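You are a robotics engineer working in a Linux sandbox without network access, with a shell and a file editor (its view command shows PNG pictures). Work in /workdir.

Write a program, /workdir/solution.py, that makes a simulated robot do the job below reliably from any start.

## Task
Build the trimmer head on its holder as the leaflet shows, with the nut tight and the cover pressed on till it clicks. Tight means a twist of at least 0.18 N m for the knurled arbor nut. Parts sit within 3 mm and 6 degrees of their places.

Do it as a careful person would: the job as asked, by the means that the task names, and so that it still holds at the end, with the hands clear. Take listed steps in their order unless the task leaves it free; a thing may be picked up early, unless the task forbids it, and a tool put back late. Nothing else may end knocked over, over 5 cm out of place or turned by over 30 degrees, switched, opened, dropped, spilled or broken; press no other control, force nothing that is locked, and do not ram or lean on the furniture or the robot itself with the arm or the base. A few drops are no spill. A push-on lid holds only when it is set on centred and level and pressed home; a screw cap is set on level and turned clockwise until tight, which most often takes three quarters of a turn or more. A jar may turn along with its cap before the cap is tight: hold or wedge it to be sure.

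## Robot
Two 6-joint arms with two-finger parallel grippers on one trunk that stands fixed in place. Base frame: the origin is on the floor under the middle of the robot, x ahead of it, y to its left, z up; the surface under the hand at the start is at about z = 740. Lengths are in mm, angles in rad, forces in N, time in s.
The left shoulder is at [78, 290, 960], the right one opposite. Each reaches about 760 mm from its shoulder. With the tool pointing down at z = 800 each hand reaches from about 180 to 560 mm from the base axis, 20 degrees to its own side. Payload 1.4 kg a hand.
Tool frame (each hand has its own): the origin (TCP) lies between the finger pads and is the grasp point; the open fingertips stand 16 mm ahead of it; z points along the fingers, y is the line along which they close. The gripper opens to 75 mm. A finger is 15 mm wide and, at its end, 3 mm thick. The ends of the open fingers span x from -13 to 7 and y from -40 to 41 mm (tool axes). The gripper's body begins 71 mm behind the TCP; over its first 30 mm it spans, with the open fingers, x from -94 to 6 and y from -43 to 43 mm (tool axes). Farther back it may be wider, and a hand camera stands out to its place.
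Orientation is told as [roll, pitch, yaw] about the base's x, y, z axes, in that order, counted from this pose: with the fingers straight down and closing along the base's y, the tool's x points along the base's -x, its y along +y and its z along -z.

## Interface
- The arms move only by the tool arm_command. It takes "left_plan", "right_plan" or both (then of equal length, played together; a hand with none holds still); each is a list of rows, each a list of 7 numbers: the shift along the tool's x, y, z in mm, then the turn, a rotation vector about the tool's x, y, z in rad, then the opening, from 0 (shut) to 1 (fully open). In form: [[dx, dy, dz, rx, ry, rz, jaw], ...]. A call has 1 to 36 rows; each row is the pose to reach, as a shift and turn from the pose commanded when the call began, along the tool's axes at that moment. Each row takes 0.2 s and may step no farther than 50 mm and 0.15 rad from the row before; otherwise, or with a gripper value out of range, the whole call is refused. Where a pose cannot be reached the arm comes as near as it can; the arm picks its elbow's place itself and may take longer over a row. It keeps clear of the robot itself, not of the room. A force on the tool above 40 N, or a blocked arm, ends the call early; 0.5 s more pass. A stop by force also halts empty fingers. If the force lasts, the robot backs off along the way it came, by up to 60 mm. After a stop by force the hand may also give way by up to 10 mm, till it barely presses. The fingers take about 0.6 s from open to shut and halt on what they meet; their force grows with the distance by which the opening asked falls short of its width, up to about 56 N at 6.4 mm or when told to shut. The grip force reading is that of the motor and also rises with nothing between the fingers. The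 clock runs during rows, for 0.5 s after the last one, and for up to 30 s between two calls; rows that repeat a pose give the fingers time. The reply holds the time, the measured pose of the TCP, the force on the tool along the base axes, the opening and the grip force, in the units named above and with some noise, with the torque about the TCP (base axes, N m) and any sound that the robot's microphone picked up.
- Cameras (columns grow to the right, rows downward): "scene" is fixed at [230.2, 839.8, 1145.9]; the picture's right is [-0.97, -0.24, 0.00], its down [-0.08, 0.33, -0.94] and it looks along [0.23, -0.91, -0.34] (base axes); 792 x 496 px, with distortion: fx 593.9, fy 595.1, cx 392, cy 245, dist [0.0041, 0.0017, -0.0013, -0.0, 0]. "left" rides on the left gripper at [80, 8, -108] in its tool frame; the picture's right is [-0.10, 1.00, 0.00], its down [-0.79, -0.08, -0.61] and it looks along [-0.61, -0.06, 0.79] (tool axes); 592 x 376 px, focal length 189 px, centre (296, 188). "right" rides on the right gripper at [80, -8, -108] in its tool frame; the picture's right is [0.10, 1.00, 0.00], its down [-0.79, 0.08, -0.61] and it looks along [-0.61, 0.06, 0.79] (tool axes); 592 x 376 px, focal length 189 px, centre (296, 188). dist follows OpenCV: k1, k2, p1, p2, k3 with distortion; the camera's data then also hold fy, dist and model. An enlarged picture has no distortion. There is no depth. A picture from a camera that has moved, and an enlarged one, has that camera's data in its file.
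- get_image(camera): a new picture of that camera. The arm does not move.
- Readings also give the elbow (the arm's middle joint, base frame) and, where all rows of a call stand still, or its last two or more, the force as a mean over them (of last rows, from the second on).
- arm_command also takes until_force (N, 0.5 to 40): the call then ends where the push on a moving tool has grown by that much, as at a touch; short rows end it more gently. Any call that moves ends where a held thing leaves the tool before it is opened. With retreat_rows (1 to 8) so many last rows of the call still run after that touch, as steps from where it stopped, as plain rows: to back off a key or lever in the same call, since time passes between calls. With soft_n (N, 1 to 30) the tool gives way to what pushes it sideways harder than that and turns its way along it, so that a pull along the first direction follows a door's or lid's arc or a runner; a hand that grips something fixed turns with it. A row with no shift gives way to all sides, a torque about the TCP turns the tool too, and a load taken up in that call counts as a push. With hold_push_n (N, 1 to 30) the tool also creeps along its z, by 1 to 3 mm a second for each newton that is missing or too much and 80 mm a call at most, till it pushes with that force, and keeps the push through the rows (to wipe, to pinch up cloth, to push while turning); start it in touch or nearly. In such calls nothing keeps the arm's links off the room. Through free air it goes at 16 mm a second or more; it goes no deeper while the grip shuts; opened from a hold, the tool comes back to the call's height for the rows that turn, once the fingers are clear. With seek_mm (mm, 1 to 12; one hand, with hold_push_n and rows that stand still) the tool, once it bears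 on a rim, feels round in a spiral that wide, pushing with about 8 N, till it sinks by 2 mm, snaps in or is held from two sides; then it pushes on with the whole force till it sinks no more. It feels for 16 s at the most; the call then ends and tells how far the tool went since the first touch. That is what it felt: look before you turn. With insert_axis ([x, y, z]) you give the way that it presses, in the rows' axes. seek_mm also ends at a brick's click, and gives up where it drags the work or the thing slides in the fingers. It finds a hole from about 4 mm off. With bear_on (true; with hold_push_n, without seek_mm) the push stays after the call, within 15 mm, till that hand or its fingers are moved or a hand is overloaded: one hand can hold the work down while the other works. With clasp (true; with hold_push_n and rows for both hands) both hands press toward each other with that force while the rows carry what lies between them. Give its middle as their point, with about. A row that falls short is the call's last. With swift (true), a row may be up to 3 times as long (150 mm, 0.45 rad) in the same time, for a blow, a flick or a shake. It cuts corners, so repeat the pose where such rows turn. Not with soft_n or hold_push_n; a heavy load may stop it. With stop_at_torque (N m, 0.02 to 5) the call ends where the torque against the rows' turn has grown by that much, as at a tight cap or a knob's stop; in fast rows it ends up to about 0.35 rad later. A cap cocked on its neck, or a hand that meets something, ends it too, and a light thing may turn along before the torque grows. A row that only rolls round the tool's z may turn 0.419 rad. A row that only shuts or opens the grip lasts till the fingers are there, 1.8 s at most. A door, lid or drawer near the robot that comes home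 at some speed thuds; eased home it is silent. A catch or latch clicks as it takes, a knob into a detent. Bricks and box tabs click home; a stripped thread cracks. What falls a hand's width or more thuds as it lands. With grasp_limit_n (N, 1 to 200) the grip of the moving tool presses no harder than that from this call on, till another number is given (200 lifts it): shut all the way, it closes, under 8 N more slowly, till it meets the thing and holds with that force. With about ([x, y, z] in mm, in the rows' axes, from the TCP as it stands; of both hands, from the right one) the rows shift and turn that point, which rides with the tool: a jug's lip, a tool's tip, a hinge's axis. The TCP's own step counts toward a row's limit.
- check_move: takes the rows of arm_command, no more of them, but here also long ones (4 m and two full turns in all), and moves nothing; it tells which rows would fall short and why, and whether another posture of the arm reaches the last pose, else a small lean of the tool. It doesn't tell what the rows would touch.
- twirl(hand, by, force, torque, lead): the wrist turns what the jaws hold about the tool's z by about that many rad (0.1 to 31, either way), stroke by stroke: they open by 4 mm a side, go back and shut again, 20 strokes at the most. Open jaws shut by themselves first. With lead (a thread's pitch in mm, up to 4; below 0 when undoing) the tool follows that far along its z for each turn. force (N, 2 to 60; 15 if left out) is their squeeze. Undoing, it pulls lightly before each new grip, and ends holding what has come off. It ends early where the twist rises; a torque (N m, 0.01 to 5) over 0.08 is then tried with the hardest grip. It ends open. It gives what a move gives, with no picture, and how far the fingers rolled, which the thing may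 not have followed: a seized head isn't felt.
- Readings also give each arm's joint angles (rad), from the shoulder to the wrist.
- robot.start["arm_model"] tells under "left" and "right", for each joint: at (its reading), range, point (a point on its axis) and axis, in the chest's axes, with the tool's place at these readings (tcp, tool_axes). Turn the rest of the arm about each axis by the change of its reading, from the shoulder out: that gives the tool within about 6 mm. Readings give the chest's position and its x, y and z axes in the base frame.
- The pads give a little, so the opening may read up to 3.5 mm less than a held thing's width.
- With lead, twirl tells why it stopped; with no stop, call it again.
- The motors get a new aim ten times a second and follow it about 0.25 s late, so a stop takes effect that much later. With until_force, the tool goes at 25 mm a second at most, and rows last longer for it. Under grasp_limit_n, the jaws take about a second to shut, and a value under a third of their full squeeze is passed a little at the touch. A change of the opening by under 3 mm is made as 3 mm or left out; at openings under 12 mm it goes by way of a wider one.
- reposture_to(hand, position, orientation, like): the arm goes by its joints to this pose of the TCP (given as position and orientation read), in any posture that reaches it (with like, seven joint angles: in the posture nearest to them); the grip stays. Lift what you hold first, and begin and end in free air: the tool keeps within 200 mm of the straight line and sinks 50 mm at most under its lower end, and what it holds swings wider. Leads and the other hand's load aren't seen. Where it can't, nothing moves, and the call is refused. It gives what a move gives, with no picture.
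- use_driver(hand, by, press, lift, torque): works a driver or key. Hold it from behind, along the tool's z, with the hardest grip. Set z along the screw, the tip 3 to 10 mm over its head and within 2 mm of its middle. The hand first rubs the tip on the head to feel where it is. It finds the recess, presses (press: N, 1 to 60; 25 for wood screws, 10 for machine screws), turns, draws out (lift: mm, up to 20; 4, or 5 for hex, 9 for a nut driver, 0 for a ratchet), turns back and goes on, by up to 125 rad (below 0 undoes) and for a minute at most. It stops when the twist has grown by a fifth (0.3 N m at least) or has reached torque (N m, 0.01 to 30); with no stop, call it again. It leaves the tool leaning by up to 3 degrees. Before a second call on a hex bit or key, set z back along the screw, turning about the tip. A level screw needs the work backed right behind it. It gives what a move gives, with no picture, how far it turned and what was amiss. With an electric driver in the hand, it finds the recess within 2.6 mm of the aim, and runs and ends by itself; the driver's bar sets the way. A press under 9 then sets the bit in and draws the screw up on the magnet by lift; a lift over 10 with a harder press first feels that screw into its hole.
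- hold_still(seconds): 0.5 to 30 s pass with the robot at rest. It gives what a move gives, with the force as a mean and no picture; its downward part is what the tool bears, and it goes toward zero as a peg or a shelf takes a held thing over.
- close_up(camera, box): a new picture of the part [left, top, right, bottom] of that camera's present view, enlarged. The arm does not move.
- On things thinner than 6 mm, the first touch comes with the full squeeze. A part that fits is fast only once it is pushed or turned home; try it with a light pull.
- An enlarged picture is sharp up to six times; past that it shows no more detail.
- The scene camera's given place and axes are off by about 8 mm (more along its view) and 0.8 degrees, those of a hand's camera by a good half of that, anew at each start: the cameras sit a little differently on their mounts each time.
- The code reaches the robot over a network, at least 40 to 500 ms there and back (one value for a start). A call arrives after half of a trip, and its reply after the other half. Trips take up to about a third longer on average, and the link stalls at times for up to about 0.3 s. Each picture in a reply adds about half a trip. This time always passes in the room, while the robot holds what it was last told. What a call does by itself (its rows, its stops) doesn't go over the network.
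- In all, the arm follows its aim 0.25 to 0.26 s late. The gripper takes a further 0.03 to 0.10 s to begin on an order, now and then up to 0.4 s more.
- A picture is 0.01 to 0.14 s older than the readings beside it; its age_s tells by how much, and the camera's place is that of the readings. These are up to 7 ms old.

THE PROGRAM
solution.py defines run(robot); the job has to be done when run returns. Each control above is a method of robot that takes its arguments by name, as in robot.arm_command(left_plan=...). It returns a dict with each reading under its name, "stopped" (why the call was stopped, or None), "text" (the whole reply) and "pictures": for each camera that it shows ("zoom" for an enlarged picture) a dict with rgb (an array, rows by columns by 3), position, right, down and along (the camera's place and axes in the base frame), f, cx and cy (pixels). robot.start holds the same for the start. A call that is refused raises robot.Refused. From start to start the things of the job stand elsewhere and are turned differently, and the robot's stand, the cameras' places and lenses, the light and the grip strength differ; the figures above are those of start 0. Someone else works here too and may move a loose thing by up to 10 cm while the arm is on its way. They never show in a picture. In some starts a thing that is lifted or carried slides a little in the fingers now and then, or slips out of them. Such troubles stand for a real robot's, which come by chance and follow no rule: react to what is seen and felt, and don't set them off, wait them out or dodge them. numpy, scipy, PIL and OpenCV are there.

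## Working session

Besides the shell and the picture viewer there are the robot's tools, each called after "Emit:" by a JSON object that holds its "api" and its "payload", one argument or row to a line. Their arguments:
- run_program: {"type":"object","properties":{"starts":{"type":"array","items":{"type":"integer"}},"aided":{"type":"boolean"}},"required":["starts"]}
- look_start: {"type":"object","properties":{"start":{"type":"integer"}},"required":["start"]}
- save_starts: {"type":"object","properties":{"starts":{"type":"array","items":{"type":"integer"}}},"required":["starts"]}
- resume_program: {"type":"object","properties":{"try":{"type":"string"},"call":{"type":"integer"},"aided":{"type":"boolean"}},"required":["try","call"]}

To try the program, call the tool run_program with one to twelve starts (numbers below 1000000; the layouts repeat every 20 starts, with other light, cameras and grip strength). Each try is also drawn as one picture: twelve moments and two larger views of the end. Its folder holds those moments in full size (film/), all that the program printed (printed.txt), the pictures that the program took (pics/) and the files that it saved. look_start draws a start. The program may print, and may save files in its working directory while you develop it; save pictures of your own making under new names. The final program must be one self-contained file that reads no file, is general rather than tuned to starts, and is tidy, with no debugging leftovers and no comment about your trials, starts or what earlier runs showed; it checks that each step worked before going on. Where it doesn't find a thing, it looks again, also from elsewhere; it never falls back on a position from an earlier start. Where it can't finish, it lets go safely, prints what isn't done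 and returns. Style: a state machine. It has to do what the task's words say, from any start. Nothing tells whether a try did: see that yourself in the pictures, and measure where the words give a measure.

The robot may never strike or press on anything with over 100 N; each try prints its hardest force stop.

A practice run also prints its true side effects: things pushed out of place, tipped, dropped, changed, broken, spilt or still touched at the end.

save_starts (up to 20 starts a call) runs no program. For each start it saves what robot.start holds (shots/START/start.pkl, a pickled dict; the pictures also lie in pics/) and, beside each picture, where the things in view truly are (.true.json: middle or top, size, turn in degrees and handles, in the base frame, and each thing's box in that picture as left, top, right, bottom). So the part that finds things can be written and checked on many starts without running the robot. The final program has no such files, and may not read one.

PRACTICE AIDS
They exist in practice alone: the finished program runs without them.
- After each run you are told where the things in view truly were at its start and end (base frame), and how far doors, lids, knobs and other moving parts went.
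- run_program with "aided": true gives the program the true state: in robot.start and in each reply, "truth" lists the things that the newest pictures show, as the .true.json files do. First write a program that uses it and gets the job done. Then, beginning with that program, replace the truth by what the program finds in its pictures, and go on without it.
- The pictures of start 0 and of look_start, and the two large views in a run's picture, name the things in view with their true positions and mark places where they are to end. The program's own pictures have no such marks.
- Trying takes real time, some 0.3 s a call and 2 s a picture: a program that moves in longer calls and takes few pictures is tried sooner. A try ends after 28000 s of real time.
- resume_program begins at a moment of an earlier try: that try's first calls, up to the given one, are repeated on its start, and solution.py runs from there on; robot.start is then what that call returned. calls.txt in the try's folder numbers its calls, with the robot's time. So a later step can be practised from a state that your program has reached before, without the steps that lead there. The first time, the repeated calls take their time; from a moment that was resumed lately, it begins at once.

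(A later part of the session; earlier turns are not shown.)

```bash
cd /workdir && ls && wc -l src/*.py && cat build.sh tbuild.sh && ls runs 2>/dev/null | tail -5
```

```text
__pycache__
build.sh
dev
mont.py
pics
runs
shots
show.sh
solution.py
src
src_030
src_032
src_034
src_036
src_038
src_039
start0
tbuild.sh
    7 src/00_doc.py
   90 src/10_geom.py
  110 src/20_mesh.py
  144 src/30_parts.py
  320 src/40_vision.py
   24 src/45_camera.py
  274 src/50_arm.py
  287 src/60_bench.py
  657 src/70_job.py
 1913 total
#!/bin/bash
# build.sh final | build.sh [STOP] [RESUME pickle] [state]
cd /workdir
if [ "$1" = final ]; then cat src/[0-9]*.py | grep -v '#DEV' > solution.py
else (cat src/[0-9]*.py dev/wrap.py; echo "STOP='$1'; RESUME='${2:+/workdir/runs/$2}'; RESUME_STATE='$3'") > solution.py; fi
python -m py_compile solution.py
#!/bin/bash
cd /workdir; ./build.sh && (cat dev/topple.py; echo "QUICK=$1") >> solution.py && python -m py_compile solution.py
044_start405
044_start406
044_start407
044_start408
044_start6012
```

```bash
cd /workdir && cat src/70_job.py
```

```text
# ---------------------------------------------------------------- the job

HOVER = 50.0          # height over a grip from which the part is looked at
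SPARE = 22.0          # how much wider than a part the fingers open for it
SKEW = 20 * DEG       # most by which the closing fingers are trusted to turn an eyelet
NUT_LEAN = 37 * DEG
PITCH = 1.5
TIGHT = 0.25          # N m: the 0.18 that is asked and a margin
PATIENCE = 8          # setbacks with one part before the job is given up
LEANS = np.array([-30, 46]) * DEG    # between which a hand stays clear of the bench
OVERVIEWS = ((330, 110, -20), (330, 300, 10), (470, 130, -25), (480, 320, 0), (560, 240, -5))    # x, y and yaw


@dataclass
class Grasp:
    arm: Arm
    yaw: float              # of the hand as it takes the part
    lean: float
    aside: float = 0        # where the pinch is along the closing line, from the part's axis
    skew: float = 0         # by how much the fingers are turned against the part's faces
    seat_yaw: float = 0     # of the hand as it puts the part in
    end_lean: float = 0     # of the hand when it has raised a toppled part

    @property
    def square(self):
        """Whether the part can be fitted from this grasp, and not just moved."""
        return abs(self.skew) < SKEW

    def opening(self, kind):
        return min(kind.grip_width + SPARE + 5 * min(abs(self.skew), 1), FULL_GAP)

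    def pose(self, kind, foot, yaw):
        return leaning(foot + rot((0, 0, yaw)) @ (0, self.aside, kind.grip_height), yaw, self.lean)

    def resembles(self, other):
        same_hold = other is not None and (other.arm, other.aside) == (self.arm, self.aside)
        return same_hold and abs(other.yaw - self.yaw) < 15 * DEG and abs(other.lean - self.lean) < 30 * DEG


class Job:
    """A state machine: each state is a method that does its step, checks it and returns the next state."""

    def __init__(self, robot):
        self.robot, self.world = robot, Workplace(robot)
        self.todo = list(self.world.parts)
        self.calibrated = False
        self.begin_part()

    def begin_part(self):
        self.grasp = None       # how the part at hand is taken
        self.origin = None      # the hand's pose that took it off the bench
        self.lost_over_seat = False
        self.fastened = False   # whether the nut was felt tight, or the cover heard to click
        self.tried = []         # grasps that came to nothing
        self.setbacks = self.landings = 0

    @property
    def part(self):
        return self.todo[0]

    @property
    def arm(self):
        return self.grasp.arm

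    def fitted(self, kind):
        return [part for part in self.world.parts if part.kind is kind and part not in self.todo]

    # ------------------------------------------------------------ getting about

    def travel(self, arm, goal, carrying=None):
        """Take the hand to the goal, as high over the things as it takes."""
        for other in self.world.arms.values():
            if other is not arm and not other.parked:
                self.park(other)
        self.cross(arm, goal, carrying)

    def park(self, arm):
        self.cross(arm, arm.park_pose())
        arm.park_by_joints()

    def park_both(self):
        for arm in self.world.arms.values():
            if not arm.parked:
                self.park(arm)

    def cross(self, arm, goal, carrying=None):
        balls, obstacles = hand_spheres(max(arm.gap, arm.opening)), self.world.obstacles()
        if carrying:
            rim = apply(carrying.local, carrying.shape.vertices[::3])
            balls = np.r_[balls, np.c_[rim, np.zeros(len(rim))]]

        def raised(pose, level):
            pose = shift(z=max(level - pose[2, 3], 0)) @ pose
            inward = SHOULDER[:2] * (1, SIDE[arm.side]) - pose[:2, 3]
            steps = (shift(*(inward * part)) @ pose for part in np.arange(0, 0.5, 0.01))
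            return next((step for step in steps if arm.leeway(step) > 0.08), pose)

        for level in np.arange(BENCH_Z + 90, BENCH_Z + 260, 10):
            ends = [raised(pose, level) for pose in (arm.pose, goal)]
            path = np.linspace(*(inverse(arm.side, pose) for pose in ends), 30)[1:-1]
            if min(clearance(forward(arm.side, joints)[0], balls, obstacles) for joints in path) > 20:
                break
        if ends[0][2, 3] > arm.pose[2, 3] + 3:
            arm.go(ends[0], 20, straight=True, rest=0)
        if ends[1][2, 3] > goal[2, 3] + 3:
            arm.go(ends[1], rest=1)
            arm.go(goal, 15, straight=True)
        else:
            arm.go(goal)

    # ------------------------------------------------------------ planning a grasp

    def seat_of(self, part):
        """The pose in which the part is home."""
        holder = self.world.holder.pose
        if part.kind in (CUP, HOUSING, NUT, SPRING):
            return holder @ shift(z=part.kind.seat) @ turn(z=np.pi / 2)
        housing = self.fitted(HOUSING)[0]
        level = upright((*housing.place[:2], holder[2, 3] + part.kind.seat), heading(housing.pose))
        if part.kind is not EYELET:
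            return level
        slots = sorted((level @ shift(x) for x in (45, -45)), key=lambda slot: slot[1, 3])
        taken = [eyelet.place for eyelet in self.fitted(EYELET)]
        return next(slot for slot in slots if all(np.linalg.norm(slot[:3, 3] - place) > 30 for place in taken))

    def ways_to_fit(self, part):
        """The grasps of an upright part, each with the cost of putting it in from there."""
        kind, seat = part.kind, self.seat_of(part)
        yaws = np.arange(-120, 121, 6) * DEG
        for arm, lean, aside in product(self.world.arms.values(), np.arange(22, 50, 3) * DEG,
                                        {kind.grip_aside, -kind.grip_aside}):
            @cache
            def placing(yaw):
                pose = Grasp(arm, yaw, lean, aside).pose(kind, seat[:3, 3], yaw)
                return arm.effort(pose, kind.entry - kind.seat + 25)

            if not kind.keyed:
                best = min(yaws, key=placing)
                ways = [(yaw, 0, best) for yaw in yaws]
            else:
                across = heading(part.pose) + np.pi / 2
                skews = np.arange(-90, 90, 6) * DEG if kind is EYELET else [0]
                angles = [0] if kind is EYELET else np.arange(42, 139, 6) * DEG
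                ways = [(wrap(across + angle + half + skew), skew, wrap(heading(seat) + np.pi / 2 + angle, np.pi))
                        for angle in angles for half in (0, np.pi) for skew in skews]
            for yaw, skew, seat_yaw in ways:
                grasp = Grasp(arm, yaw, lean, aside, skew, seat_yaw)
                cost = placing(seat_yaw) + 4 * abs(skew) if grasp.square else 6 + 3 * abs(np.sin(2 * skew))
                yield grasp, cost + 2 * lean ** 2

    def ways_to_raise(self, part):
        """The grasps of a toppled part, each with a cost for the tilt that the hand cannot take out of it."""
        tilts = part.kind.tipped - np.pi * np.arange(part.kind.ends)
        for arm, lean, half, tipped in product(self.world.arms.values(), np.linspace(*LEANS, 20), (0, np.pi), tilts):
            end_lean = np.clip(lean + tipped * np.cos(half), *LEANS)
            grasp = Grasp(arm, wrap(heading(part.pose) + half), lean, end_lean=end_lean)
            yield grasp, 12 * (abs(tipped) - abs(end_lean - lean))

    def plan(self, part, like=None):
        """The grasp that is easiest on the arm and keeps farthest from the other things; rather one like the given."""
        kind, obstacles, options = part.kind, self.world.obstacles(without=part), []
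        for grasp, cost in self.ways_to_raise(part) if kind.tipped else self.ways_to_fit(part):
            pose = grasp.pose(kind, part.place, grasp.yaw)
            cost += 0.5 * grasp.arm.effort(pose, HOVER)
            if cost < np.inf:
                cost += crowding(pose, grasp.opening(kind), obstacles)
                cost += 0.3 * sum(map(grasp.resembles, self.tried)) - 1.5 * grasp.resembles(like)
                options.append((cost, grasp))
        cost, grasp = min(options, key=lambda option: option[0], default=(np.inf, None))
        if cost == np.inf:
            part.lose(part.place)
            raise Trouble(f"no hand can get at the {kind.name}")
        DEV.log("plan", DEV.name(kind), grasp.arm.side, np.round([cost, grasp.yaw / DEG, grasp.lean / DEG, grasp.aside, grasp.skew / DEG, grasp.seat_yaw / DEG], 1))  #DEV
        return grasp

    def grip_pose(self):
        return self.grasp.pose(self.part.kind, self.part.place, self.grasp.yaw)

    def hover(self, gap):
        """Go over the part with the fingers this far apart."""
        self.arm.opening = min(gap, FULL_GAP)
        self.travel(self.arm, shift(z=HOVER) @ self.grip_pose())

    def hand_pose_for(self, height):
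        """The hand's pose that has the held part over its seat, with its foot at this height on the holder."""
        part = self.part
        seat = self.seat_of(part)
        yaw = self.grasp.seat_yaw + heading(leaning((0, 0, 0), 0, self.grasp.lean) @ part.local)
        if part.kind.keyed:
            yaw += wrap(heading(seat) - yaw, np.pi)
        return upright(seat[:3, 3] + UP * (height - part.kind.seat), yaw) @ inv(part.local)

    # ------------------------------------------------------------ how the part at hand stands

    def height(self):
        """How high the part's foot is on the holder."""
        return self.part.place[2] - self.world.holder.place[2]

    def miss(self):
        """How far the part's foot is from being over its seat."""
        return np.linalg.norm((self.part.place - self.seat_of(self.part)[:3, 3])[:2])

    def is_entered(self):
        return self.height() < self.part.kind.entry - 2

    def is_upright_over_seat(self):
        part = self.part
        twist = wrap(heading(part.pose) - heading(self.seat_of(part)), np.pi) * part.kind.keyed
        return self.miss() < 2.5 and tilt(part.pose) < 5 * DEG and abs(twist) < 5 * DEG

    def is_home(self):
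        return self.is_upright_over_seat() and abs(self.height() - self.part.kind.seat) < 2

    def is_done(self):
        return self.is_home() and (self.fastened or self.part.kind not in (NUT, COVER))

    def is_gripped(self):
        width = self.part.kind.grip_width
        widest = width if self.grasp.square else 2 * self.part.kind.radius
        return self.arm.opening == 0 and max(width / 2, width - 4) < self.arm.gap < widest + 4

    def squaring(self):
        """By how much the closing fingers turn the part."""
        if self.part.kind is EYELET and self.grasp.square:
            return wrap(self.grasp.yaw - np.pi / 2 - heading(self.part.pose), np.pi)
        return 0.0

    def freedom(self):
        """How the part's pose may vary for each mm that it slides; the fingers keep an eyelet's flat faces square."""
        clamped = self.part.kind is EYELET and self.grasp.square and self.arm.opening == 0
        return np.array((0.15, 1, 1, 1.5, 0.2, 0.2) if clamped else (1, 1, 1, 1.5, 1.5, 1.5))

    def sight(self, marks):
        """Measure the part along with these things; tells whether it shows, if need be some way from where it was."""
        world, part = self.world, self.part
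        before = world.belief.remember()
        for slide in (0.3, 4):
            world.belief.recall(before)
            world.belief.loosen(part, slide * self.freedom())
            anchored, shown = world.look(self.arm, marks, part, astray=4 * self.freedom())
            if anchored > PLAIN:
                break
        return anchored > HOLDER.clear and shown > 0.9 * part.kind.clear

    def watch(self):
        """Measure the part against the holder."""
        if not self.sight([self.world.holder] + self.fitted(HOUSING)):
            raise Trouble(f"the {self.part.kind.name} is not where it should be")
        DEV.log("watch h %.1f" % self.height(), (self.part.place - self.seat_of(self.part)[:3, 3])[:2], "tilt %.1f" % (tilt(self.part.pose) / DEG), self.arm.force)  #DEV

    def seek(self, part):
        """Look for a thing with the hands' cameras, from one place after another and each time a little elsewhere."""
        world = self.world
        for arm, (x, y, yaw) in product(world.arms.values(), OVERVIEWS):
            if not part.parent:
                sign, arm.opening = SIDE[arm.side], FULL_GAP
                vantage = (x, y * sign, BENCH_Z + 160) + rot((0, 0, 2.4 * self.setbacks)) @ (20, 0, 0)
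                self.travel(arm, leaning(vantage, yaw * sign * DEG, 20 * DEG))
                world.search([part], arm.camera, bench_spots(arm.camera.pose[:3, 3], 340))
        if not part.parent:
            part.refuted.clear()
            part.may_have_toppled()
            raise Trouble(f"the {part.kind.name} is nowhere to be seen")

    # ------------------------------------------------------------ states: getting ready

    def survey(self):
        """Begin with nothing known, and find the things with the hands out of the way."""
        world = self.world
        world.belief.recall(world.blank)
        for arm in world.arms.values():
            arm.park_by_joints()
        world.search(world.parts + [world.holder], world.scene, bench_spots())
        self.seek(world.holder)
        return self.calibrate

    def calibrate(self):
        """Each hand looks at its fingers and at the holder from two sides, which shows its true pose."""
        world, holder = self.world, self.world.holder
        for side in ("right", "left"):
            arm, sign = world.arms[side], SIDE[side]
            for (x, y, z), yaw, lean, gap in (((-45, 45, 150), -35, 28, FULL_GAP), ((-20, 10, 125), 5, 38, 20)):
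                arm.opening = gap
                vantage = holder.place + (x, (y + 15 * self.setbacks) * sign, z)
                self.travel(arm, leaning(vantage, yaw * sign * DEG, lean * DEG))
                if not world.sight_fingers(arm):
                    raise Trouble(f"the {side} hand does not see its fingers")
                if world.look(arm, [holder], fingers=True)[0] < 1.25 * HOLDER.clear:
                    raise Trouble(f"the {side} hand does not see the holder")
        self.calibrated = True
        return self.find

    # ------------------------------------------------------------ states: fetching a part

    def find(self):
        world, part = self.world, self.part
        if not part.parent and self.lost_over_seat and self.shows_on_seat():
            return self.check
        if not part.parent:
            self.park_both()
            world.search(self.todo, world.scene, bench_spots())
        self.seek(part)
        return self.approach

    def shows_on_seat(self):
        """Whether a part that has left the hand lies at its seat."""
        world, part, seat = self.world, self.part, self.seat_of(self.part)
        self.arm.opening = FULL_GAP
        self.travel(self.arm, shift(z=HOVER + 10) @ self.grasp.pose(part.kind, seat[:3, 3], self.grasp.seat_yaw))
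< truncated lines 310-329 >
...)
        self.arm.opening = self.grasp.opening(kind)
        self.arm.go(shift(z=kind.height - kind.grip_height + 16) @ self.grip_pose(), 12, straight=True)
        world.belief.loosen(part, np.array((1, 1, 0, 0, 0, 3)))
        if world.look(self.arm, [], part, fingers=True)[1] < 0.9 * kind.clear:
            part.parent = None
            raise Trouble(f"the {kind.name} is gone from under the hand")
        self.origin, self.lost_over_seat = self.grip_pose(), False
        return self.take

    def take(self):
        world, arm, part, kind = self.world, self.arm, self.part, self.part.kind
        goal = self.grip_pose()
        arm.go(shift(z=4) @ goal, 6, straight=True)
        arm.settle(goal, PINCH, 0, 1.2)
        DEV.log("grip error", DEV.error(arm.pose, goal, PINCH), arm.force)  #DEV
        arm.set_gap(0, grasp_limit_n=kind.squeeze if self.grasp.square else 5)
        arm.play([arm.aim], rest=3)
        DEV.log("gap", arm.gap, arm.force)  #DEV
        held = inv(goal) @ upright(part.place, heading(part.pose) + self.squaring())
        held[[0, 2], 3] = apply(inv(arm.pose), part.place)[[0, 2]]
        world.attach(part, arm.hand, arm.pose @ held, 1.5 * self.freedom())
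        arm.empty_sag, arm.clicked, self.landings = arm.sag, False, 0
        if not self.is_gripped():
            raise Trouble(f"the fingers have not got the {kind.name}")
        arm.rise(25)
        if not self.grasp.square:
            return self.move_aside
        expected = part.pose  #DEV
        if not self.sight([]):
            raise Trouble(f"the {kind.name} has not come along")
        DEV.log("in hand", DEV.error(part.pose, expected), arm.gap)  #DEV
        return self.stand_up if kind.tipped else self.carry

    def move_aside(self):
        """Set a part that could only be taken askew down where a hand has room to take it squarely."""
        arm, start = self.arm, apply(self.origin, PINCH) * (1, 1, 0) + UP * BENCH_Z
        obstacles = self.world.obstacles()

        def awkwardness(spot):
            room = np.min(np.linalg.norm(obstacles[:, :2] - spot[:2], axis=1) - obstacles[:, 2])
            reachable = arm.leeway(frame(spot - start) @ self.origin) > 0.25
            off_centre = np.hypot(spot[0] - 470, spot[1] - 200 * SIDE[arm.side])
            return off_centre + 10 * max(60 - room, 0) + 1000 * (not reachable)

        self.origin = frame(min(bench_spots(), key=awkwardness) - start) @ self.origin
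        self.put_back()
        if not self.is_gripped():
            self.part.parent = None
            raise Trouble(f"the {self.part.kind.name} has left the hand")
        arm.set_gap(arm.gap + 16)
        self.setbacks += 1
        return self.approach

    def stand_up(self):
        """Raise a toppled part as far as the hand can, where it has the room to try again, and let it settle."""
        arm, part, obstacles = self.arm, self.part, self.world.obstacles()

        def awkwardness(choice):
            poses = [leaning(choice[0] + 10 * UP, choice[1], lean) for lean in LEANS]
            cost = sum(arm.effort(pose, HOVER) for pose in poses)
            return cost if cost == np.inf else cost + 4 * sum(crowding(pose, FULL_GAP, obstacles) for pose in poses)

        spots = bench_spots((520, 230 * SIDE[arm.side], 0), 140)
        spot, yaw = min(product(spots, np.arange(-90, 91, 15) * DEG), key=awkwardness)
        if awkwardness((spot, yaw)) == np.inf:
            raise Trouble(f"there is no room to stand the {part.kind.name} up")
        self.origin = leaning(spot, yaw, self.grasp.end_lean)
        DEV.log("stand up at", spot, yaw / DEG, self.grasp.end_lean / DEG, awkwardness((spot, yaw)))  #DEV
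        self.put_back()
        DEV.log("  down", apply(arm.pose, PINCH), arm.force)  #DEV
        arm.bear(PINCH, 4)
        DEV.log("  borne", apply(arm.pose, PINCH), arm.force)  #DEV
        DEV.snap(self)  #DEV
        part.parent = None
        arm.set_gap(arm.gap + 16)
        DEV.snap(self)  #DEV
        self.setbacks += 0.5
        return self.find

    def carry(self):
        kind = self.part.kind
        self.travel(self.arm, self.hand_pose_for(kind.entry + kind.hover + 16), self.part)
        for housing in self.fitted(HOUSING):
            self.world.belief.loosen(housing, np.array((0.7, 0.7, 0.2, 0.3, 0.3, 2)))
        self.watch()
        return self.align

    # ------------------------------------------------------------ states: fitting a part

    def align(self):
        """Bring the part over its seat, first sideways and then down to just above what guides it."""
        arm, kind = self.arm, self.part.kind
        if self.miss() > 4:
            arm.go(self.hand_pose_for(self.height()), 3, straight=True, rest=1)
        arm.go(self.hand_pose_for(kind.entry + kind.hover + 2), 6, straight=True)
        for looked in range(4):
            foot, play = self.part.local[:3, 3], kind.play * (1 + looked / 6)
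            moved = arm.settle(self.hand_pose_for(kind.entry), foot, kind.hover, play)
            if looked and not moved:
                break
            self.watch()
            if self.height() > kind.entry + 1.5 * kind.hover + 4:
                return self.lift_off
        return self.insert

    def insert(self):
        """Lower the part into what guides it, and work it loose where it catches."""
        arm, kind, foot = self.arm, self.part.kind, self.part.local[:3, 3]
        arm.sink(foot, self.height() - kind.entry + 6)
        DEV.log("sunk h %.1f" % self.height(), "%.1f" % self.miss(), arm.force)  #DEV
        if not self.is_entered():
            arm.bear(foot, 3, wiggle=2)
            DEV.log("wiggled h %.1f" % self.height(), "%.1f" % self.miss(), arm.force)  #DEV
        while self.is_entered() and self.height() > kind.seat + 1:
            before = self.height()
            arm.go(self.hand_pose_for(max(before - 8, kind.seat)), 3, straight=True, push=1, point=foot)
            DEV.log("lower h %.1f" % self.height(), "%.1f" % self.miss(), arm.force)  #DEV
            if self.height() > before - 1.5:
                arm.bear(foot, 3, wiggle=2)
                DEV.log("wiggled h %.1f" % self.height(), "%.1f" % self.miss(), arm.force)  #DEV
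                if self.height() > before - 1.5:
                    break
        self.watch()
        if not (self.is_entered() and self.is_upright_over_seat()):
            return self.lift_off
        return self.start_thread if kind is NUT else self.press

    def lift_off(self):
        self.landings += 1
        if self.landings > 5:
            raise Trouble(f"the {self.part.kind.name} does not go in")
        self.arm.rise(max(self.part.kind.entry - self.height(), 0) + 10, 5)
        self.watch()
        return self.align

    def press(self):
        """Push ever harder till the part is home and, if it is the cover, has clicked."""
        arm, part = self.arm, self.part
        pushes = [8, 14, 20, 26, 32] if part.kind is COVER else [6, 12, 18, 24]
        while not (self.is_home() and (arm.clicked or part.kind is not COVER)):
            if not pushes or not self.is_upright_over_seat():
                return self.lift_off
            arm.bear(part.local[:3, 3], pushes.pop(0), wiggle=0 if self.is_home() else 2)
            DEV.log("pressed h %.1f" % self.height(), "%.1f" % self.miss(), arm.force, arm.clicked)  #DEV
            arm.relax()
            self.watch()
        self.fastened = True
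        return self.release

    def release(self):
        world, arm, part = self.world, self.arm, self.part
        world.attach(part, world.holder, part.pose, (1, 1, 2, 1.5, 1.5, 2))
        arm.set_gap(part.kind.grip_width + 10)
        arm.sag = arm.empty_sag
        arm.rise(part.kind.entry - part.kind.seat + 25)
        self.watch()
        return self.check

    def check(self):
        """With the hand off it, the part has to be home."""
        if not self.is_done():
            self.count_setback(f"the {self.part.kind.name} is not home")
            return self.retake
        self.todo.pop(0)
        self.begin_part()
        return self.find if self.todo else self.finish

    def retake(self):
        """Come down again over a part that lies on the holder."""
        part = self.part
        self.grasp = replace(self.grasp, yaw=self.grasp.seat_yaw, skew=0)
        self.hover(part.kind.grip_width + 14)
        self.watch()
        if self.is_done():
            return self.check
        if part.kind is NUT and self.is_entered() and self.is_upright_over_seat():
            self.arm.go(self.nut_pose(self.grasp.yaw), 6, straight=True)
            return self.screw
        return self.take

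    # ------------------------------------------------------------ states: the nut

    def nut_pose(self, yaw):
        return leaning(self.part.place + UP * (NUT.grip_height - 1), yaw, NUT_LEAN)

    def stroke_ends(self):
        """The hand's yaws between which it can turn the nut clockwise."""
        yaws = [yaw for yaw in np.arange(-120, 121, 3) * DEG if self.arm.leeway(self.nut_pose(yaw)) > 0.33]
        if len(yaws) < 10:
            raise Trouble("the hand has no room to turn the nut")
        return yaws[-1], yaws[0]

    def wind(self, end, step=0.085, push=0.0):
        """Turn the hand about the nut's axis to this yaw, easing in and out; gives the twist against it."""
        arm, start = self.arm, self.grasp.yaw
        phases = np.linspace(0, np.pi, int(abs(end - start) / step) + 2)[1:]
        yaws, self.grasp.yaw = start + (end - start) * (1 - np.cos(phases)) / 2, end
        arm.follow([arm.joints_for(self.nut_pose(yaw)) for yaw in yaws], push, rest=2)
        DEV.log("  wind", DEV.error(arm.pose, self.nut_pose(end), PINCH), arm.force, arm.torque[2], arm.gap)  #DEV
        return arm.torque[2]

    def wind_back(self, end):
        """Let go of the nut and turn the open hand back to this yaw."""
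        arm = self.arm
        arm.set_gap(NUT.grip_width + 14)
        self.wind(end)
        arm.learn_sag(arm.joints_for(self.nut_pose(end)), 0.2)
        if np.linalg.norm(apply(arm.pose, PINCH) - apply(self.nut_pose(end), PINCH)) > 3:
            arm.settle(self.nut_pose(end), PINCH, 0, 2)

    def start_thread(self):
        world, nut = self.world, self.part
        place = self.seat_of(nut)[:3, 3] + UP * (self.height() - NUT.seat)
        world.attach(nut, world.holder, upright(place), (0.5, 0.5, 2, 1, 1, 1))
        self.grasp.yaw, self.arm.sag = self.grasp.seat_yaw, self.arm.empty_sag
        self.wind(self.stroke_ends()[1], push=2)
        return self.screw

    def screw(self):
        """Run the nut down some strokes, and see that it follows."""
        arm, nut = self.arm, self.part
        high, low = self.stroke_ends()
        drop = PITCH * (high - low) / (2 * np.pi)
        before = np.inf
        while True:
            self.wind_back(high)
            self.world.belief.loosen(nut, np.array((0, 0, 1.5, 0, 0, 0)))
            self.watch()
            stalled, before = self.height() > before - drop, self.height()
            if before < NUT.seat + (2 if stalled else 0.6):
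                return self.tighten
            if stalled:
                self.count_setback("the nut does not take the thread")
                return self.take
            for stroke in range(int(np.clip((before - NUT.seat) / drop, 1, 5))):
                if stroke:
                    self.wind_back(high)
                arm.set_gap(0, grasp_limit_n=NUT.squeeze)
                self.wind(low, push=1)
                nut.nudge(np.r_[0, 0, -drop, 0, 0, 0])

    def tighten(self):
        """Turn on in small steps till the twist, less what the empty hand reads there, is well over what is asked."""
        arm = self.arm
        high, low = self.stroke_ends()
        yaws = np.arange(high, low, -10 * DEG)[1:]
        idle = [self.wind(yaw, 0.05) for yaw in yaws]
        for _ in range(8):
            self.wind_back(high)
            for squeeze in (NUT.squeeze, 38):
                arm.set_gap(0, grasp_limit_n=squeeze)
            firm = 0
            for yaw, friction in zip(yaws, idle):
                firm += self.wind(yaw, 0.05, push=1) > max(friction, np.median(idle)) + TIGHT
                if firm == 2:
                    self.fastened = True
                    return self.release
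                if arm.gap < NUT.grip_width - 2.3:
                    break
        raise Trouble("the nut does not get tight")

    # ------------------------------------------------------------ states: mishaps and the end

    def count_setback(self, reason):
        print("setback:", reason)
        DEV.log("SETBACK", reason)  #DEV
        self.setbacks += 1

    def put_back(self):
        """Set the held part down on the bench where it was taken."""
        arm, part = self.arm, self.part
        lowest = apply(self.origin @ part.local, part.shape.vertices)[:, 2].min()
        pose = shift(z=self.world.bench.pose[2, 3] - lowest) @ self.origin
        self.travel(arm, shift(z=15) @ pose, part)
        arm.go(pose, 4, straight=True, push=1)
        self.world.attach(part, self.world.bench, upright(part.place, heading(part.pose)), LYING)

    def let_go(self):
        """Leave the part safely and get the hand clear."""
        arm, part = self.arm, self.part
        if part.parent is arm.hand and self.is_gripped():
            self.sight([])
            self.put_back()
        elif part.parent is arm.hand:
            self.lost_over_seat, part.parent = self.miss() < 70 and not part.kind.tipped, None
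            part.may_have_toppled()
        arm.set_gap(max(arm.gap, part.kind.grip_width + 14))
        arm.sag = arm.empty_sag
        self.park(arm)

    def recover(self):
        for arm in self.world.arms.values():
            if arm.parked:
                arm.park_by_joints()    # a stop changes the commanded pose of the idle arm, too
        if not self.calibrated:
            self.park_both()
            return self.survey
        if self.grasp:
            self.tried.append(replace(self.grasp))
            self.let_go()
        return self.retake if self.part.parent is self.world.holder else self.find

    def give_up(self):
        print("not done:", ", ".join(part.kind.name for part in self.todo))
        if self.grasp:
            self.let_go()
        self.park_both()

    def finish(self):
        self.park_both()
        print("the trimmer head is built")

    def run(self, state=None):
        state = state or self.survey
        while state:
            DEV.enter(self, state)  #DEV
            try:
                state = state()
            except (Trouble, self.robot.Refused, ValueError) as trouble:
                DEV.log(traceback.format_exc() if isinstance(trouble, ValueError) else "")  #DEV
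                self.count_setback(trouble)
                state = None if state in (self.give_up, self.finish) else self.recover
            if state and self.setbacks > PATIENCE:
                state = self.give_up


def run(robot):
    Job(robot).run()
```

```bash
cd /workdir && sed -n 305,332p src/70_job.py; cat src/60_bench.py
```

```text
    def shows_on_seat(self):
        """Whether a part that has left the hand lies at its seat."""
        world, part, seat = self.world, self.part, self.seat_of(self.part)
        self.arm.opening = FULL_GAP
        self.travel(self.arm, shift(z=HOVER + 10) @ self.grasp.pose(part.kind, seat[:3, 3], self.grasp.seat_yaw))
        for height in (part.kind.seat, (part.kind.seat + part.kind.entry) / 2, part.kind.entry):
            world.attach(part, world.holder, shift(z=height - part.kind.seat) @ seat, (2, 2, 3, 3, 3, 3))
            if self.sight([world.holder] + self.fitted(HOUSING)):
                return True
        part.parent = None
        return False

    def approach(self):
        """Come down over the part in two stages, measuring it anew at each."""
        world, part = self.world, self.part
        self.grasp = self.plan(part)
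        self.hover(self.grasp.opening(part.kind))
        expected, reach = part.pose, np.clip(2.5 * world.doubt(self.arm.camera, part), 14, 30)
        if not world.confirm(part, self.arm.camera, expected, reach):
            part.lose(expected[:3, 3])
            raise Trouble(f"the {part.kind.name} is not where it was seen")
        world.look(self.arm, [], part, fingers=True)
        kind, before, self.grasp = part.kind, self.grasp, self.plan(part, like=self.grasp)
        if not self.grasp.resembles(before):
            self.hover(self.grasp.opening(kind))
        self.arm.opening = self.grasp.opening(kind)
        self.arm.go(shift(z=kind.height - kind.grip_height + 16) @ self.grip_pose(), 12, straight=True)
        world.belief.loosen(part, np.array((1, 1, 0, 0, 0, 3)))
# ---------------------------------------------------------------- what is where

SEEN = 0.15           # least support for a thing to count as seen in a picture
PLAIN = 0.38          # the support that leaves no doubt
TRUNK = (-20000, 0, 20165, 865)    # its flat front, as the side of a huge cylinder
LYING = (25, 25, 0.15, 0.1, 0.1, 10)


def are_plain(pairs, supports):
    """Whether those of the (view, thing) pairs that were measured show well on the whole."""
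    return sum(supports[pair] - PLAIN for pair in pairs if pair in supports) >= 0


class Part(Node):
    """A thing of the job; its parent is the bench, a hand or the holder, and None while it is not found."""

    def __init__(self, kind):
        super().__init__(np.eye(4), None, kind.shape)
        self.kind = kind
        self.guises = [kind]    # the kinds that it may show as: upright, and after a fall also toppled
        self.refuted = []       # places at which the scene's camera is no longer believed to see it

    @property
    def place(self):
        return self.pose[:3, 3]

    @property
    def points(self):
        return apply(self.pose, self.shape.vertices)

    def lose(self, place):
        """It has turned out not to be at this place."""
        self.refuted.append(place)
        self.parent = None

    def may_have_toppled(self):
        self.guises[1:] = TOPPLED.get(self.guises[0], [])


class Workplace:
    """The cameras, the arms and the things, and the ways to see where they are."""

    def __init__(self, robot):
        self.robot, self.belief = robot, Belief()
        picture = robot.start["pictures"]["scene"]
        self.scene = Camera("scene", picture, camera_pose(picture))
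        self.bench = Node(shift(z=BENCH_Z))
        self.belief.assume(self.scene, (7, 7, 16, 0.8, 0.8, 0.8))
        self.belief.assume(self.bench, (0, 0, 1.5, 0.1, 0.1, 0))
        self.arms = {side: Arm(robot, side, self.belief) for side in SIDE}
        self.holder = Part(HOLDER)
        self.parts = [Part(kind) for kind in (CUP, HOUSING, NUT, EYELET, EYELET, SPRING, SPOOL, COVER)]
        for part in [self.holder] + self.parts:
            self.belief.assume(part, LYING)
        self.blank = self.belief.remember()

    def known(self):
        return [part for part in [self.holder] + self.parts if part.parent]

    def blockers(self):
        return self.known() + [node for arm in self.arms.values() for node in arm.fingers + [arm.body]]

    def attach(self, part, parent, pose, spread):
        part.parent, part.local = parent, inv(parent.pose) @ pose
        self.belief.assume(part, spread)

    def match(self, pairs):
        """Fit the outlines of (view, thing) pairs, roughly first where in doubt; gives their supports."""
        for view, thing in pairs:
            doubt = self.doubt(view.node, thing)
            if doubt > 3:
                reach = min(3 * doubt, 70)
                grain = max(reach / 35, 0.6)
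                score, pose = scan(view, thing, reach, others=self.blockers(), grain=grain, level=False)[0]
                if score > 0.05:
                    self.belief.observe(view, thing, pose)
        return self.belief.fit(pairs, self.blockers(), widest=6)

    def match_best(self, pairs, keys, node, spread):
        """Match the pairs, and again from other guesses at the node's error while the key pairs show poorly."""
        before, fits = self.belief.remember(), []
        for guess in range(12):
            self.belief.recall(before)
            self.belief.loosen(node, spread * (guess > 0))
            with self.belief.jolted(node, 1 if guess > 1 else 0):
                supports = dict(zip(pairs, self.match(pairs)))
            score = sum(support * (3 if pair in keys else 1) for pair, support in supports.items())
            fits.append((score * (0.9 if guess else 1), supports, self.belief.remember()))
            if are_plain(keys, supports):
                break
        _, supports, best = max(fits, key=lambda fit: fit[0])
        self.belief.recall(best)
        DEV.trials = "%d/%d" % (np.argmax([fit[0] for fit in fits]), len(fits))  #DEV
        return supports

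    def measure(self, pairs, *guessing):
        """Refine the belief with those (view, thing) pairs that show; gives each pair's support."""
        pairs = [(view, thing) for view, thing in pairs if view and len(view.outline(thing, self.blockers())[0]) > 9]
        supports, before = {}, self.belief.remember()
        while pairs:
            supports.update(self.match_best(pairs, *guessing))
            if min(supports[pair] for pair in pairs) >= SEEN:
                break
            pairs = [pair for pair in pairs if supports[pair] >= SEEN]
            self.belief.recall(before)
        DEV.measured(self, supports, DEV.trials)  #DEV
        return supports

    def look(self, arm, marks, part=None, fingers=False, astray=None):
        """Measure fixed things and a part with the hand's camera and the scene's.

        Where they show poorly the hand's pose is put in doubt and, given the spread by which it may be astray, the
        part's. Gives the best support of a fixed thing in the hand's picture, and that of the part in any picture."""
        things = marks + [part] * bool(part)
        points = np.concatenate([thing.points for thing in things])
        tips = apply(arm.pose, [(0, y, z) for y in (-arm.gap / 2, arm.gap / 2) for z in (-20, 16)])
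        views = [arm.camera.frame_in(self.robot, points, 12 + self.doubt(arm.camera, things[0]))]
        if marks and part and part.kind.radius < 20:
            views.append(arm.camera.frame_in(self.robot, np.r_[part.points, part.points - 15 * UP], 10))
        views.append(self.scene.frame_in(self.robot, np.r_[tips, points], 12))
        anchors, hand = list(product(views[:1], marks)), list(product(views[-1:], arm.fingers * fingers))
        pairs, own = list(product(views, things)) + hand, list(product(views, [part]))
        supports = self.measure(pairs, anchors or hand, arm.hand, np.full(6, 0.5))
        if astray is not None and not are_plain(own, supports):
            supports = self.measure(pairs, own, part, astray)
        return [max((supports.get(pair, 0) for pair in group), default=1) for group in (anchors, own)]

    def doubt(self, camera, thing):
        """The spread, in mm, of where the thing shows to the camera."""
        return self.belief.doubt(camera.whole, thing) / camera.whole.scale(thing)

    def sight_fingers(self, arm):
        """Learn how the hand's camera sits, from the fingers; tells whether both of them could be made out."""
        points = np.concatenate([apply(finger.pose, FINGER.vertices[:16]) for finger in arm.fingers])
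        pairs = list(product([arm.camera.frame_in(self.robot, points, 15)], arm.fingers))
        before = self.belief.remember()
        for guess in range(20):
            with self.belief.jolted(arm.camera, min(guess, 1)):
                supports = self.belief.fit(pairs, arm.fingers)
            if min(supports) > PLAIN:
                DEV.measured(self, dict(zip(pairs, supports)), "" if not guess else str(guess))  #DEV
                return True
            self.belief.recall(before)
        return False

    # ------------------------------------------------------------ searching

    def pictures_of(self, camera, spots, zoom):
        """Enlarged pictures that together show all of these spots that the camera can see."""
        pixels, depth = camera.whole.project(spots)
        pixels = pixels[camera.whole.within(pixels) & (depth > 30)]
        pixels = pixels[pixels[:, 1] < (camera.whole.size[1] if camera is self.scene else camera.whole.centre[1])]
        views, half = [], 0.42 * camera.whole.size / zoom
        while len(pixels):
            near = pixels[pixels[:, 0] <= pixels[:, 0].min() + 2 * half[0]]
            near = near[near[:, 1] <= near[:, 1].min() + 2 * half[1]]
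            middle = (near.min(0) + near.max(0)) / 2
            views.append(camera.box(self.robot, middle, zoom))
            pixels = pixels[np.any(np.abs(pixels - middle) > half + 0.01, axis=1)]
        return views

    def stands_free(self, view, kind, pose):
        """Whether a part could stand here: apart from the other things, not behind one, with bench around it."""
        eye, middle = view.node.pose[:3, 3], apply(pose, [kind.shape.middle])
        if any(np.linalg.norm(other.place - pose[:3, 3]) < min(kind.radius, 55) + min(other.kind.radius, 55) - 3
               for other in self.known() if other.parent is self.bench):
            return False
        if kind.radius > 20:
            return True
        if any(np.hypot(*(pose[:2, 3] - (x, y))) < radius + 4 for x, y, radius, _ in self.obstacles()):
            return False
        if any(other.shape.hides(apply(inv(other.pose), eye), apply(inv(other.pose), middle))[0]
               for other in self.blockers()):
            return False
        angles, radius = np.arange(16) * np.pi / 8, 24 * view.scale(Node(pose, shape=kind.shape))
        ring = view.project(middle)[0] + np.c_[np.cos(angles), np.sin(angles)] * radius
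        bench = view.bench_colour()
        return bench is None or np.sum(np.abs(view.colours(ring) / bench - 1).max(1) < 0.26) >= 7

    def candidates(self, views, kind, spots):
        """Poses at which the views seem to show this kind of part, each after its score."""
        yaws = kind.yaws(np.pi / 6) if kind.keyed or kind.tipped else [0.0]
        found = []
        for spot in spots:
            view = min(views, key=lambda v: np.abs(v.project(spot)[0] / v.size - 0.5).max())
            pixel, depth = view.project(spot)
            if not view.within(pixel, -20):
                continue
            cells = [(0, 0)] if depth > 500 else oblong(15, 15)
            for x, y in cells:
                ghost = Node(frame(spot + (x, y, 0)), shape=kind.shape)
                turns = np.arange(-4, 5) * 8 * DEG if kind is HOLDER else yaws
                score, pose = scan(view, ghost, 30 / len(cells) ** 0.5, turns, self.blockers(), grain=1.5)[0]
                if score > 0.04 and view.tinted(kind, pose) > kind.share and self.stands_free(view, kind, pose):
                    found.append((score, pose))
        DEV.log("candidates", DEV.name(kind), views[0].node.name, [(round(s, 2), p[:2, 3].round().tolist()) for s, p in sorted(found, key=lambda e: -e[0])[:5]])  #DEV
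        return found

    def fit_around(self, part, view, pose, reach, grain):
        """Put the part in the belief where, near this pose, it best explains the view; gives its support there."""
        kind, part.parent = part.kind, None
        yaws = np.arange(-9, 9) * kind.notch if kind is HOLDER else kind.yaws(kind.notch)
        found = scan(view, Node(pose, shape=kind.shape), reach, yaws, self.blockers(), grain)
        offset = (found[0][1] - pose)[:3, 3]
        if np.abs(offset).max() > 0.75 * reach:
            ghost = Node(frame(offset) @ pose, shape=kind.shape)
            found = scan(view, ghost, min(reach, 10), yaws, self.blockers(), grain)
        guesses = distinct(found, lambda a, b: abs(wrap(heading(a) - heading(b), kind.period)) > 1.5 * kind.notch)
        before, fits = self.belief.remember(), []
        for guess in guesses[:1 if kind is HOLDER else 6]:
            self.belief.recall(before)
            self.attach(part, self.bench, guess, LYING)
            self.belief.observe(view, part, guess)
            support = self.belief.fit([(view, part)], self.blockers(), widest=max(kind.radius / 10, 2.5))[0]
            fits.append((support > kind.clear, evidence(view, part, self.blockers()), support, self.belief.remember()))
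            DEV.log("    guess", DEV.name(kind), "yaw %.0f support %.2f evidence %.1f tint %.2f" % (heading(part.pose) / DEG, support, fits[-1][1], view.tinted(kind, part.pose)), part.place)  #DEV
        *_, support, best = max(fits, key=lambda fit: fit[:2])
        self.belief.recall(best)
        return support

    def confirm(self, part, camera, pose, reach=6.0):
        """Take a close picture of where the part may lie, and put it there in the belief if it shows."""
        part.parent = None
        view = camera.frame_in(self.robot, apply(pose, part.shape.vertices), reach + 8)
        before, fits = self.belief.remember(), []
        for kind in part.guises if view else []:
            part.kind, part.shape = kind, kind.shape
            support = self.fit_around(part, view, pose, reach, np.clip(reach * kind.radius / 500, 0.7, 1.4))
            if kind is HOUSING and support > SEEN:
                support = self.fit_around(part, view, part.pose, 1.4, 0.7)
            in_sight = len(view.outline(part, self.blockers())[0]) > len(view.outline(part)[0]) / 3
            if in_sight and support > kind.clear and view.tinted(kind, part.pose) > kind.share:
                DEV.measured(self, {(view, part): support}, "confirmed " + DEV.name(kind) + " %.0f" % evidence(view, part, self.blockers()))  #DEV
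                fits.append((evidence(view, part, self.blockers()), self.belief.remember()))
            self.belief.recall(before)
        if fits:
            self.belief.recall(max(fits, key=lambda fit: fit[0])[1])
        return bool(fits)

    def search(self, parts, camera, spots):
        """Look for these parts around the spots, the big ones first; one that does not show stays as it was."""
        views = self.pictures_of(camera, spots, 2.0)
        for part in sorted(parts, key=lambda p: -p.kind.radius * p.kind.height) if views else []:
            before, part.parent = part.parent, None
            near = spots if part is not self.holder else spots[np.abs(spots[:, 1]) < 200]
            refuted = part.refuted if camera is self.scene else []
            found = [(score, pose) for kind in part.guises for score, pose in self.candidates(views, kind, near)
                     if all(np.linalg.norm(pose[:3, 3] - place) > 20 for place in refuted)]
            poses = distinct(found, lambda one, other: np.linalg.norm((one - other)[:2, 3]) > 15)
            if not any(self.confirm(part, camera, pose) for pose in poses[:3]):
                part.parent = before

    # ------------------------------------------------------------ keeping clear

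    def obstacles(self, without=None):
        """Upright cylinders (x, y, radius, top) around the things on the bench, the holder and the robot's trunk."""
        rows = [(*part.place[:2], part.kind.radius + 1, part.points[:, 2].max())
                for part in self.known() if part not in (without, self.holder) and not isinstance(part.parent, Hand)]
        if self.holder.parent:
            posts = [(0, 0, 27, 69), (0, 0, 43, 24), (0, 0, 66, 6), (45, 0, 19, 50), (75, 0, 19, 56), (105, 0, 19, 56)]
            posts += [(x, y, *size) for x, y in oblong(44, 54) for size in ((7, 13), (16, 6))]
            rows += [(*apply(self.holder.pose, (x, y, 0))[:2], radius, BENCH_Z + top) for x, y, radius, top in posts]
        return np.array(rows + [TRUNK])


def hand_spheres(gap):
    """Balls (x, y, z, radius) in the tool's frame that cover the low parts of a hand."""
    finger = [(2, 2, 13, 4), (-5, 2, 13, 4), (2, 3, 0, 5), (-16, 3, 0, 5), (0, 6, -18, 8), (-32, 6, -18, 8),
              (-4, 13, -45, 13), (-45, 13, -42, 13), (-85, 13, -53, 13)]
    balls = [(x, side * (y + gap / 2), z, r) for x, y, z, r in finger for side in (1, -1)]
    balls += [(-4, y, -71, 14) for y in (-32, 0, 32)] + [(87, 0, -118, 22), (50, 0, -120, 12), (15, 0, -120, 12)]
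    return np.array(balls, float)


def clearance(pose, balls, obstacles):
    """The least distance, in mm, from the balls at this pose of the tool to the obstacles."""
    centres = apply(pose, balls[:, :3])[:, None]
    aside = np.linalg.norm(centres[..., :2] - obstacles[:, :2], axis=2) - obstacles[:, 2]
    return float(np.min(np.maximum(aside, centres[..., 2] - obstacles[:, 3]) - balls[:, 3:], initial=100))


def crowding(pose, gap, obstacles):
    """A cost for how near a hand at this pose comes to the obstacles."""
    room = clearance(pose, hand_spheres(gap), obstacles)
    return np.inf if room < 1 else 16 / room
```

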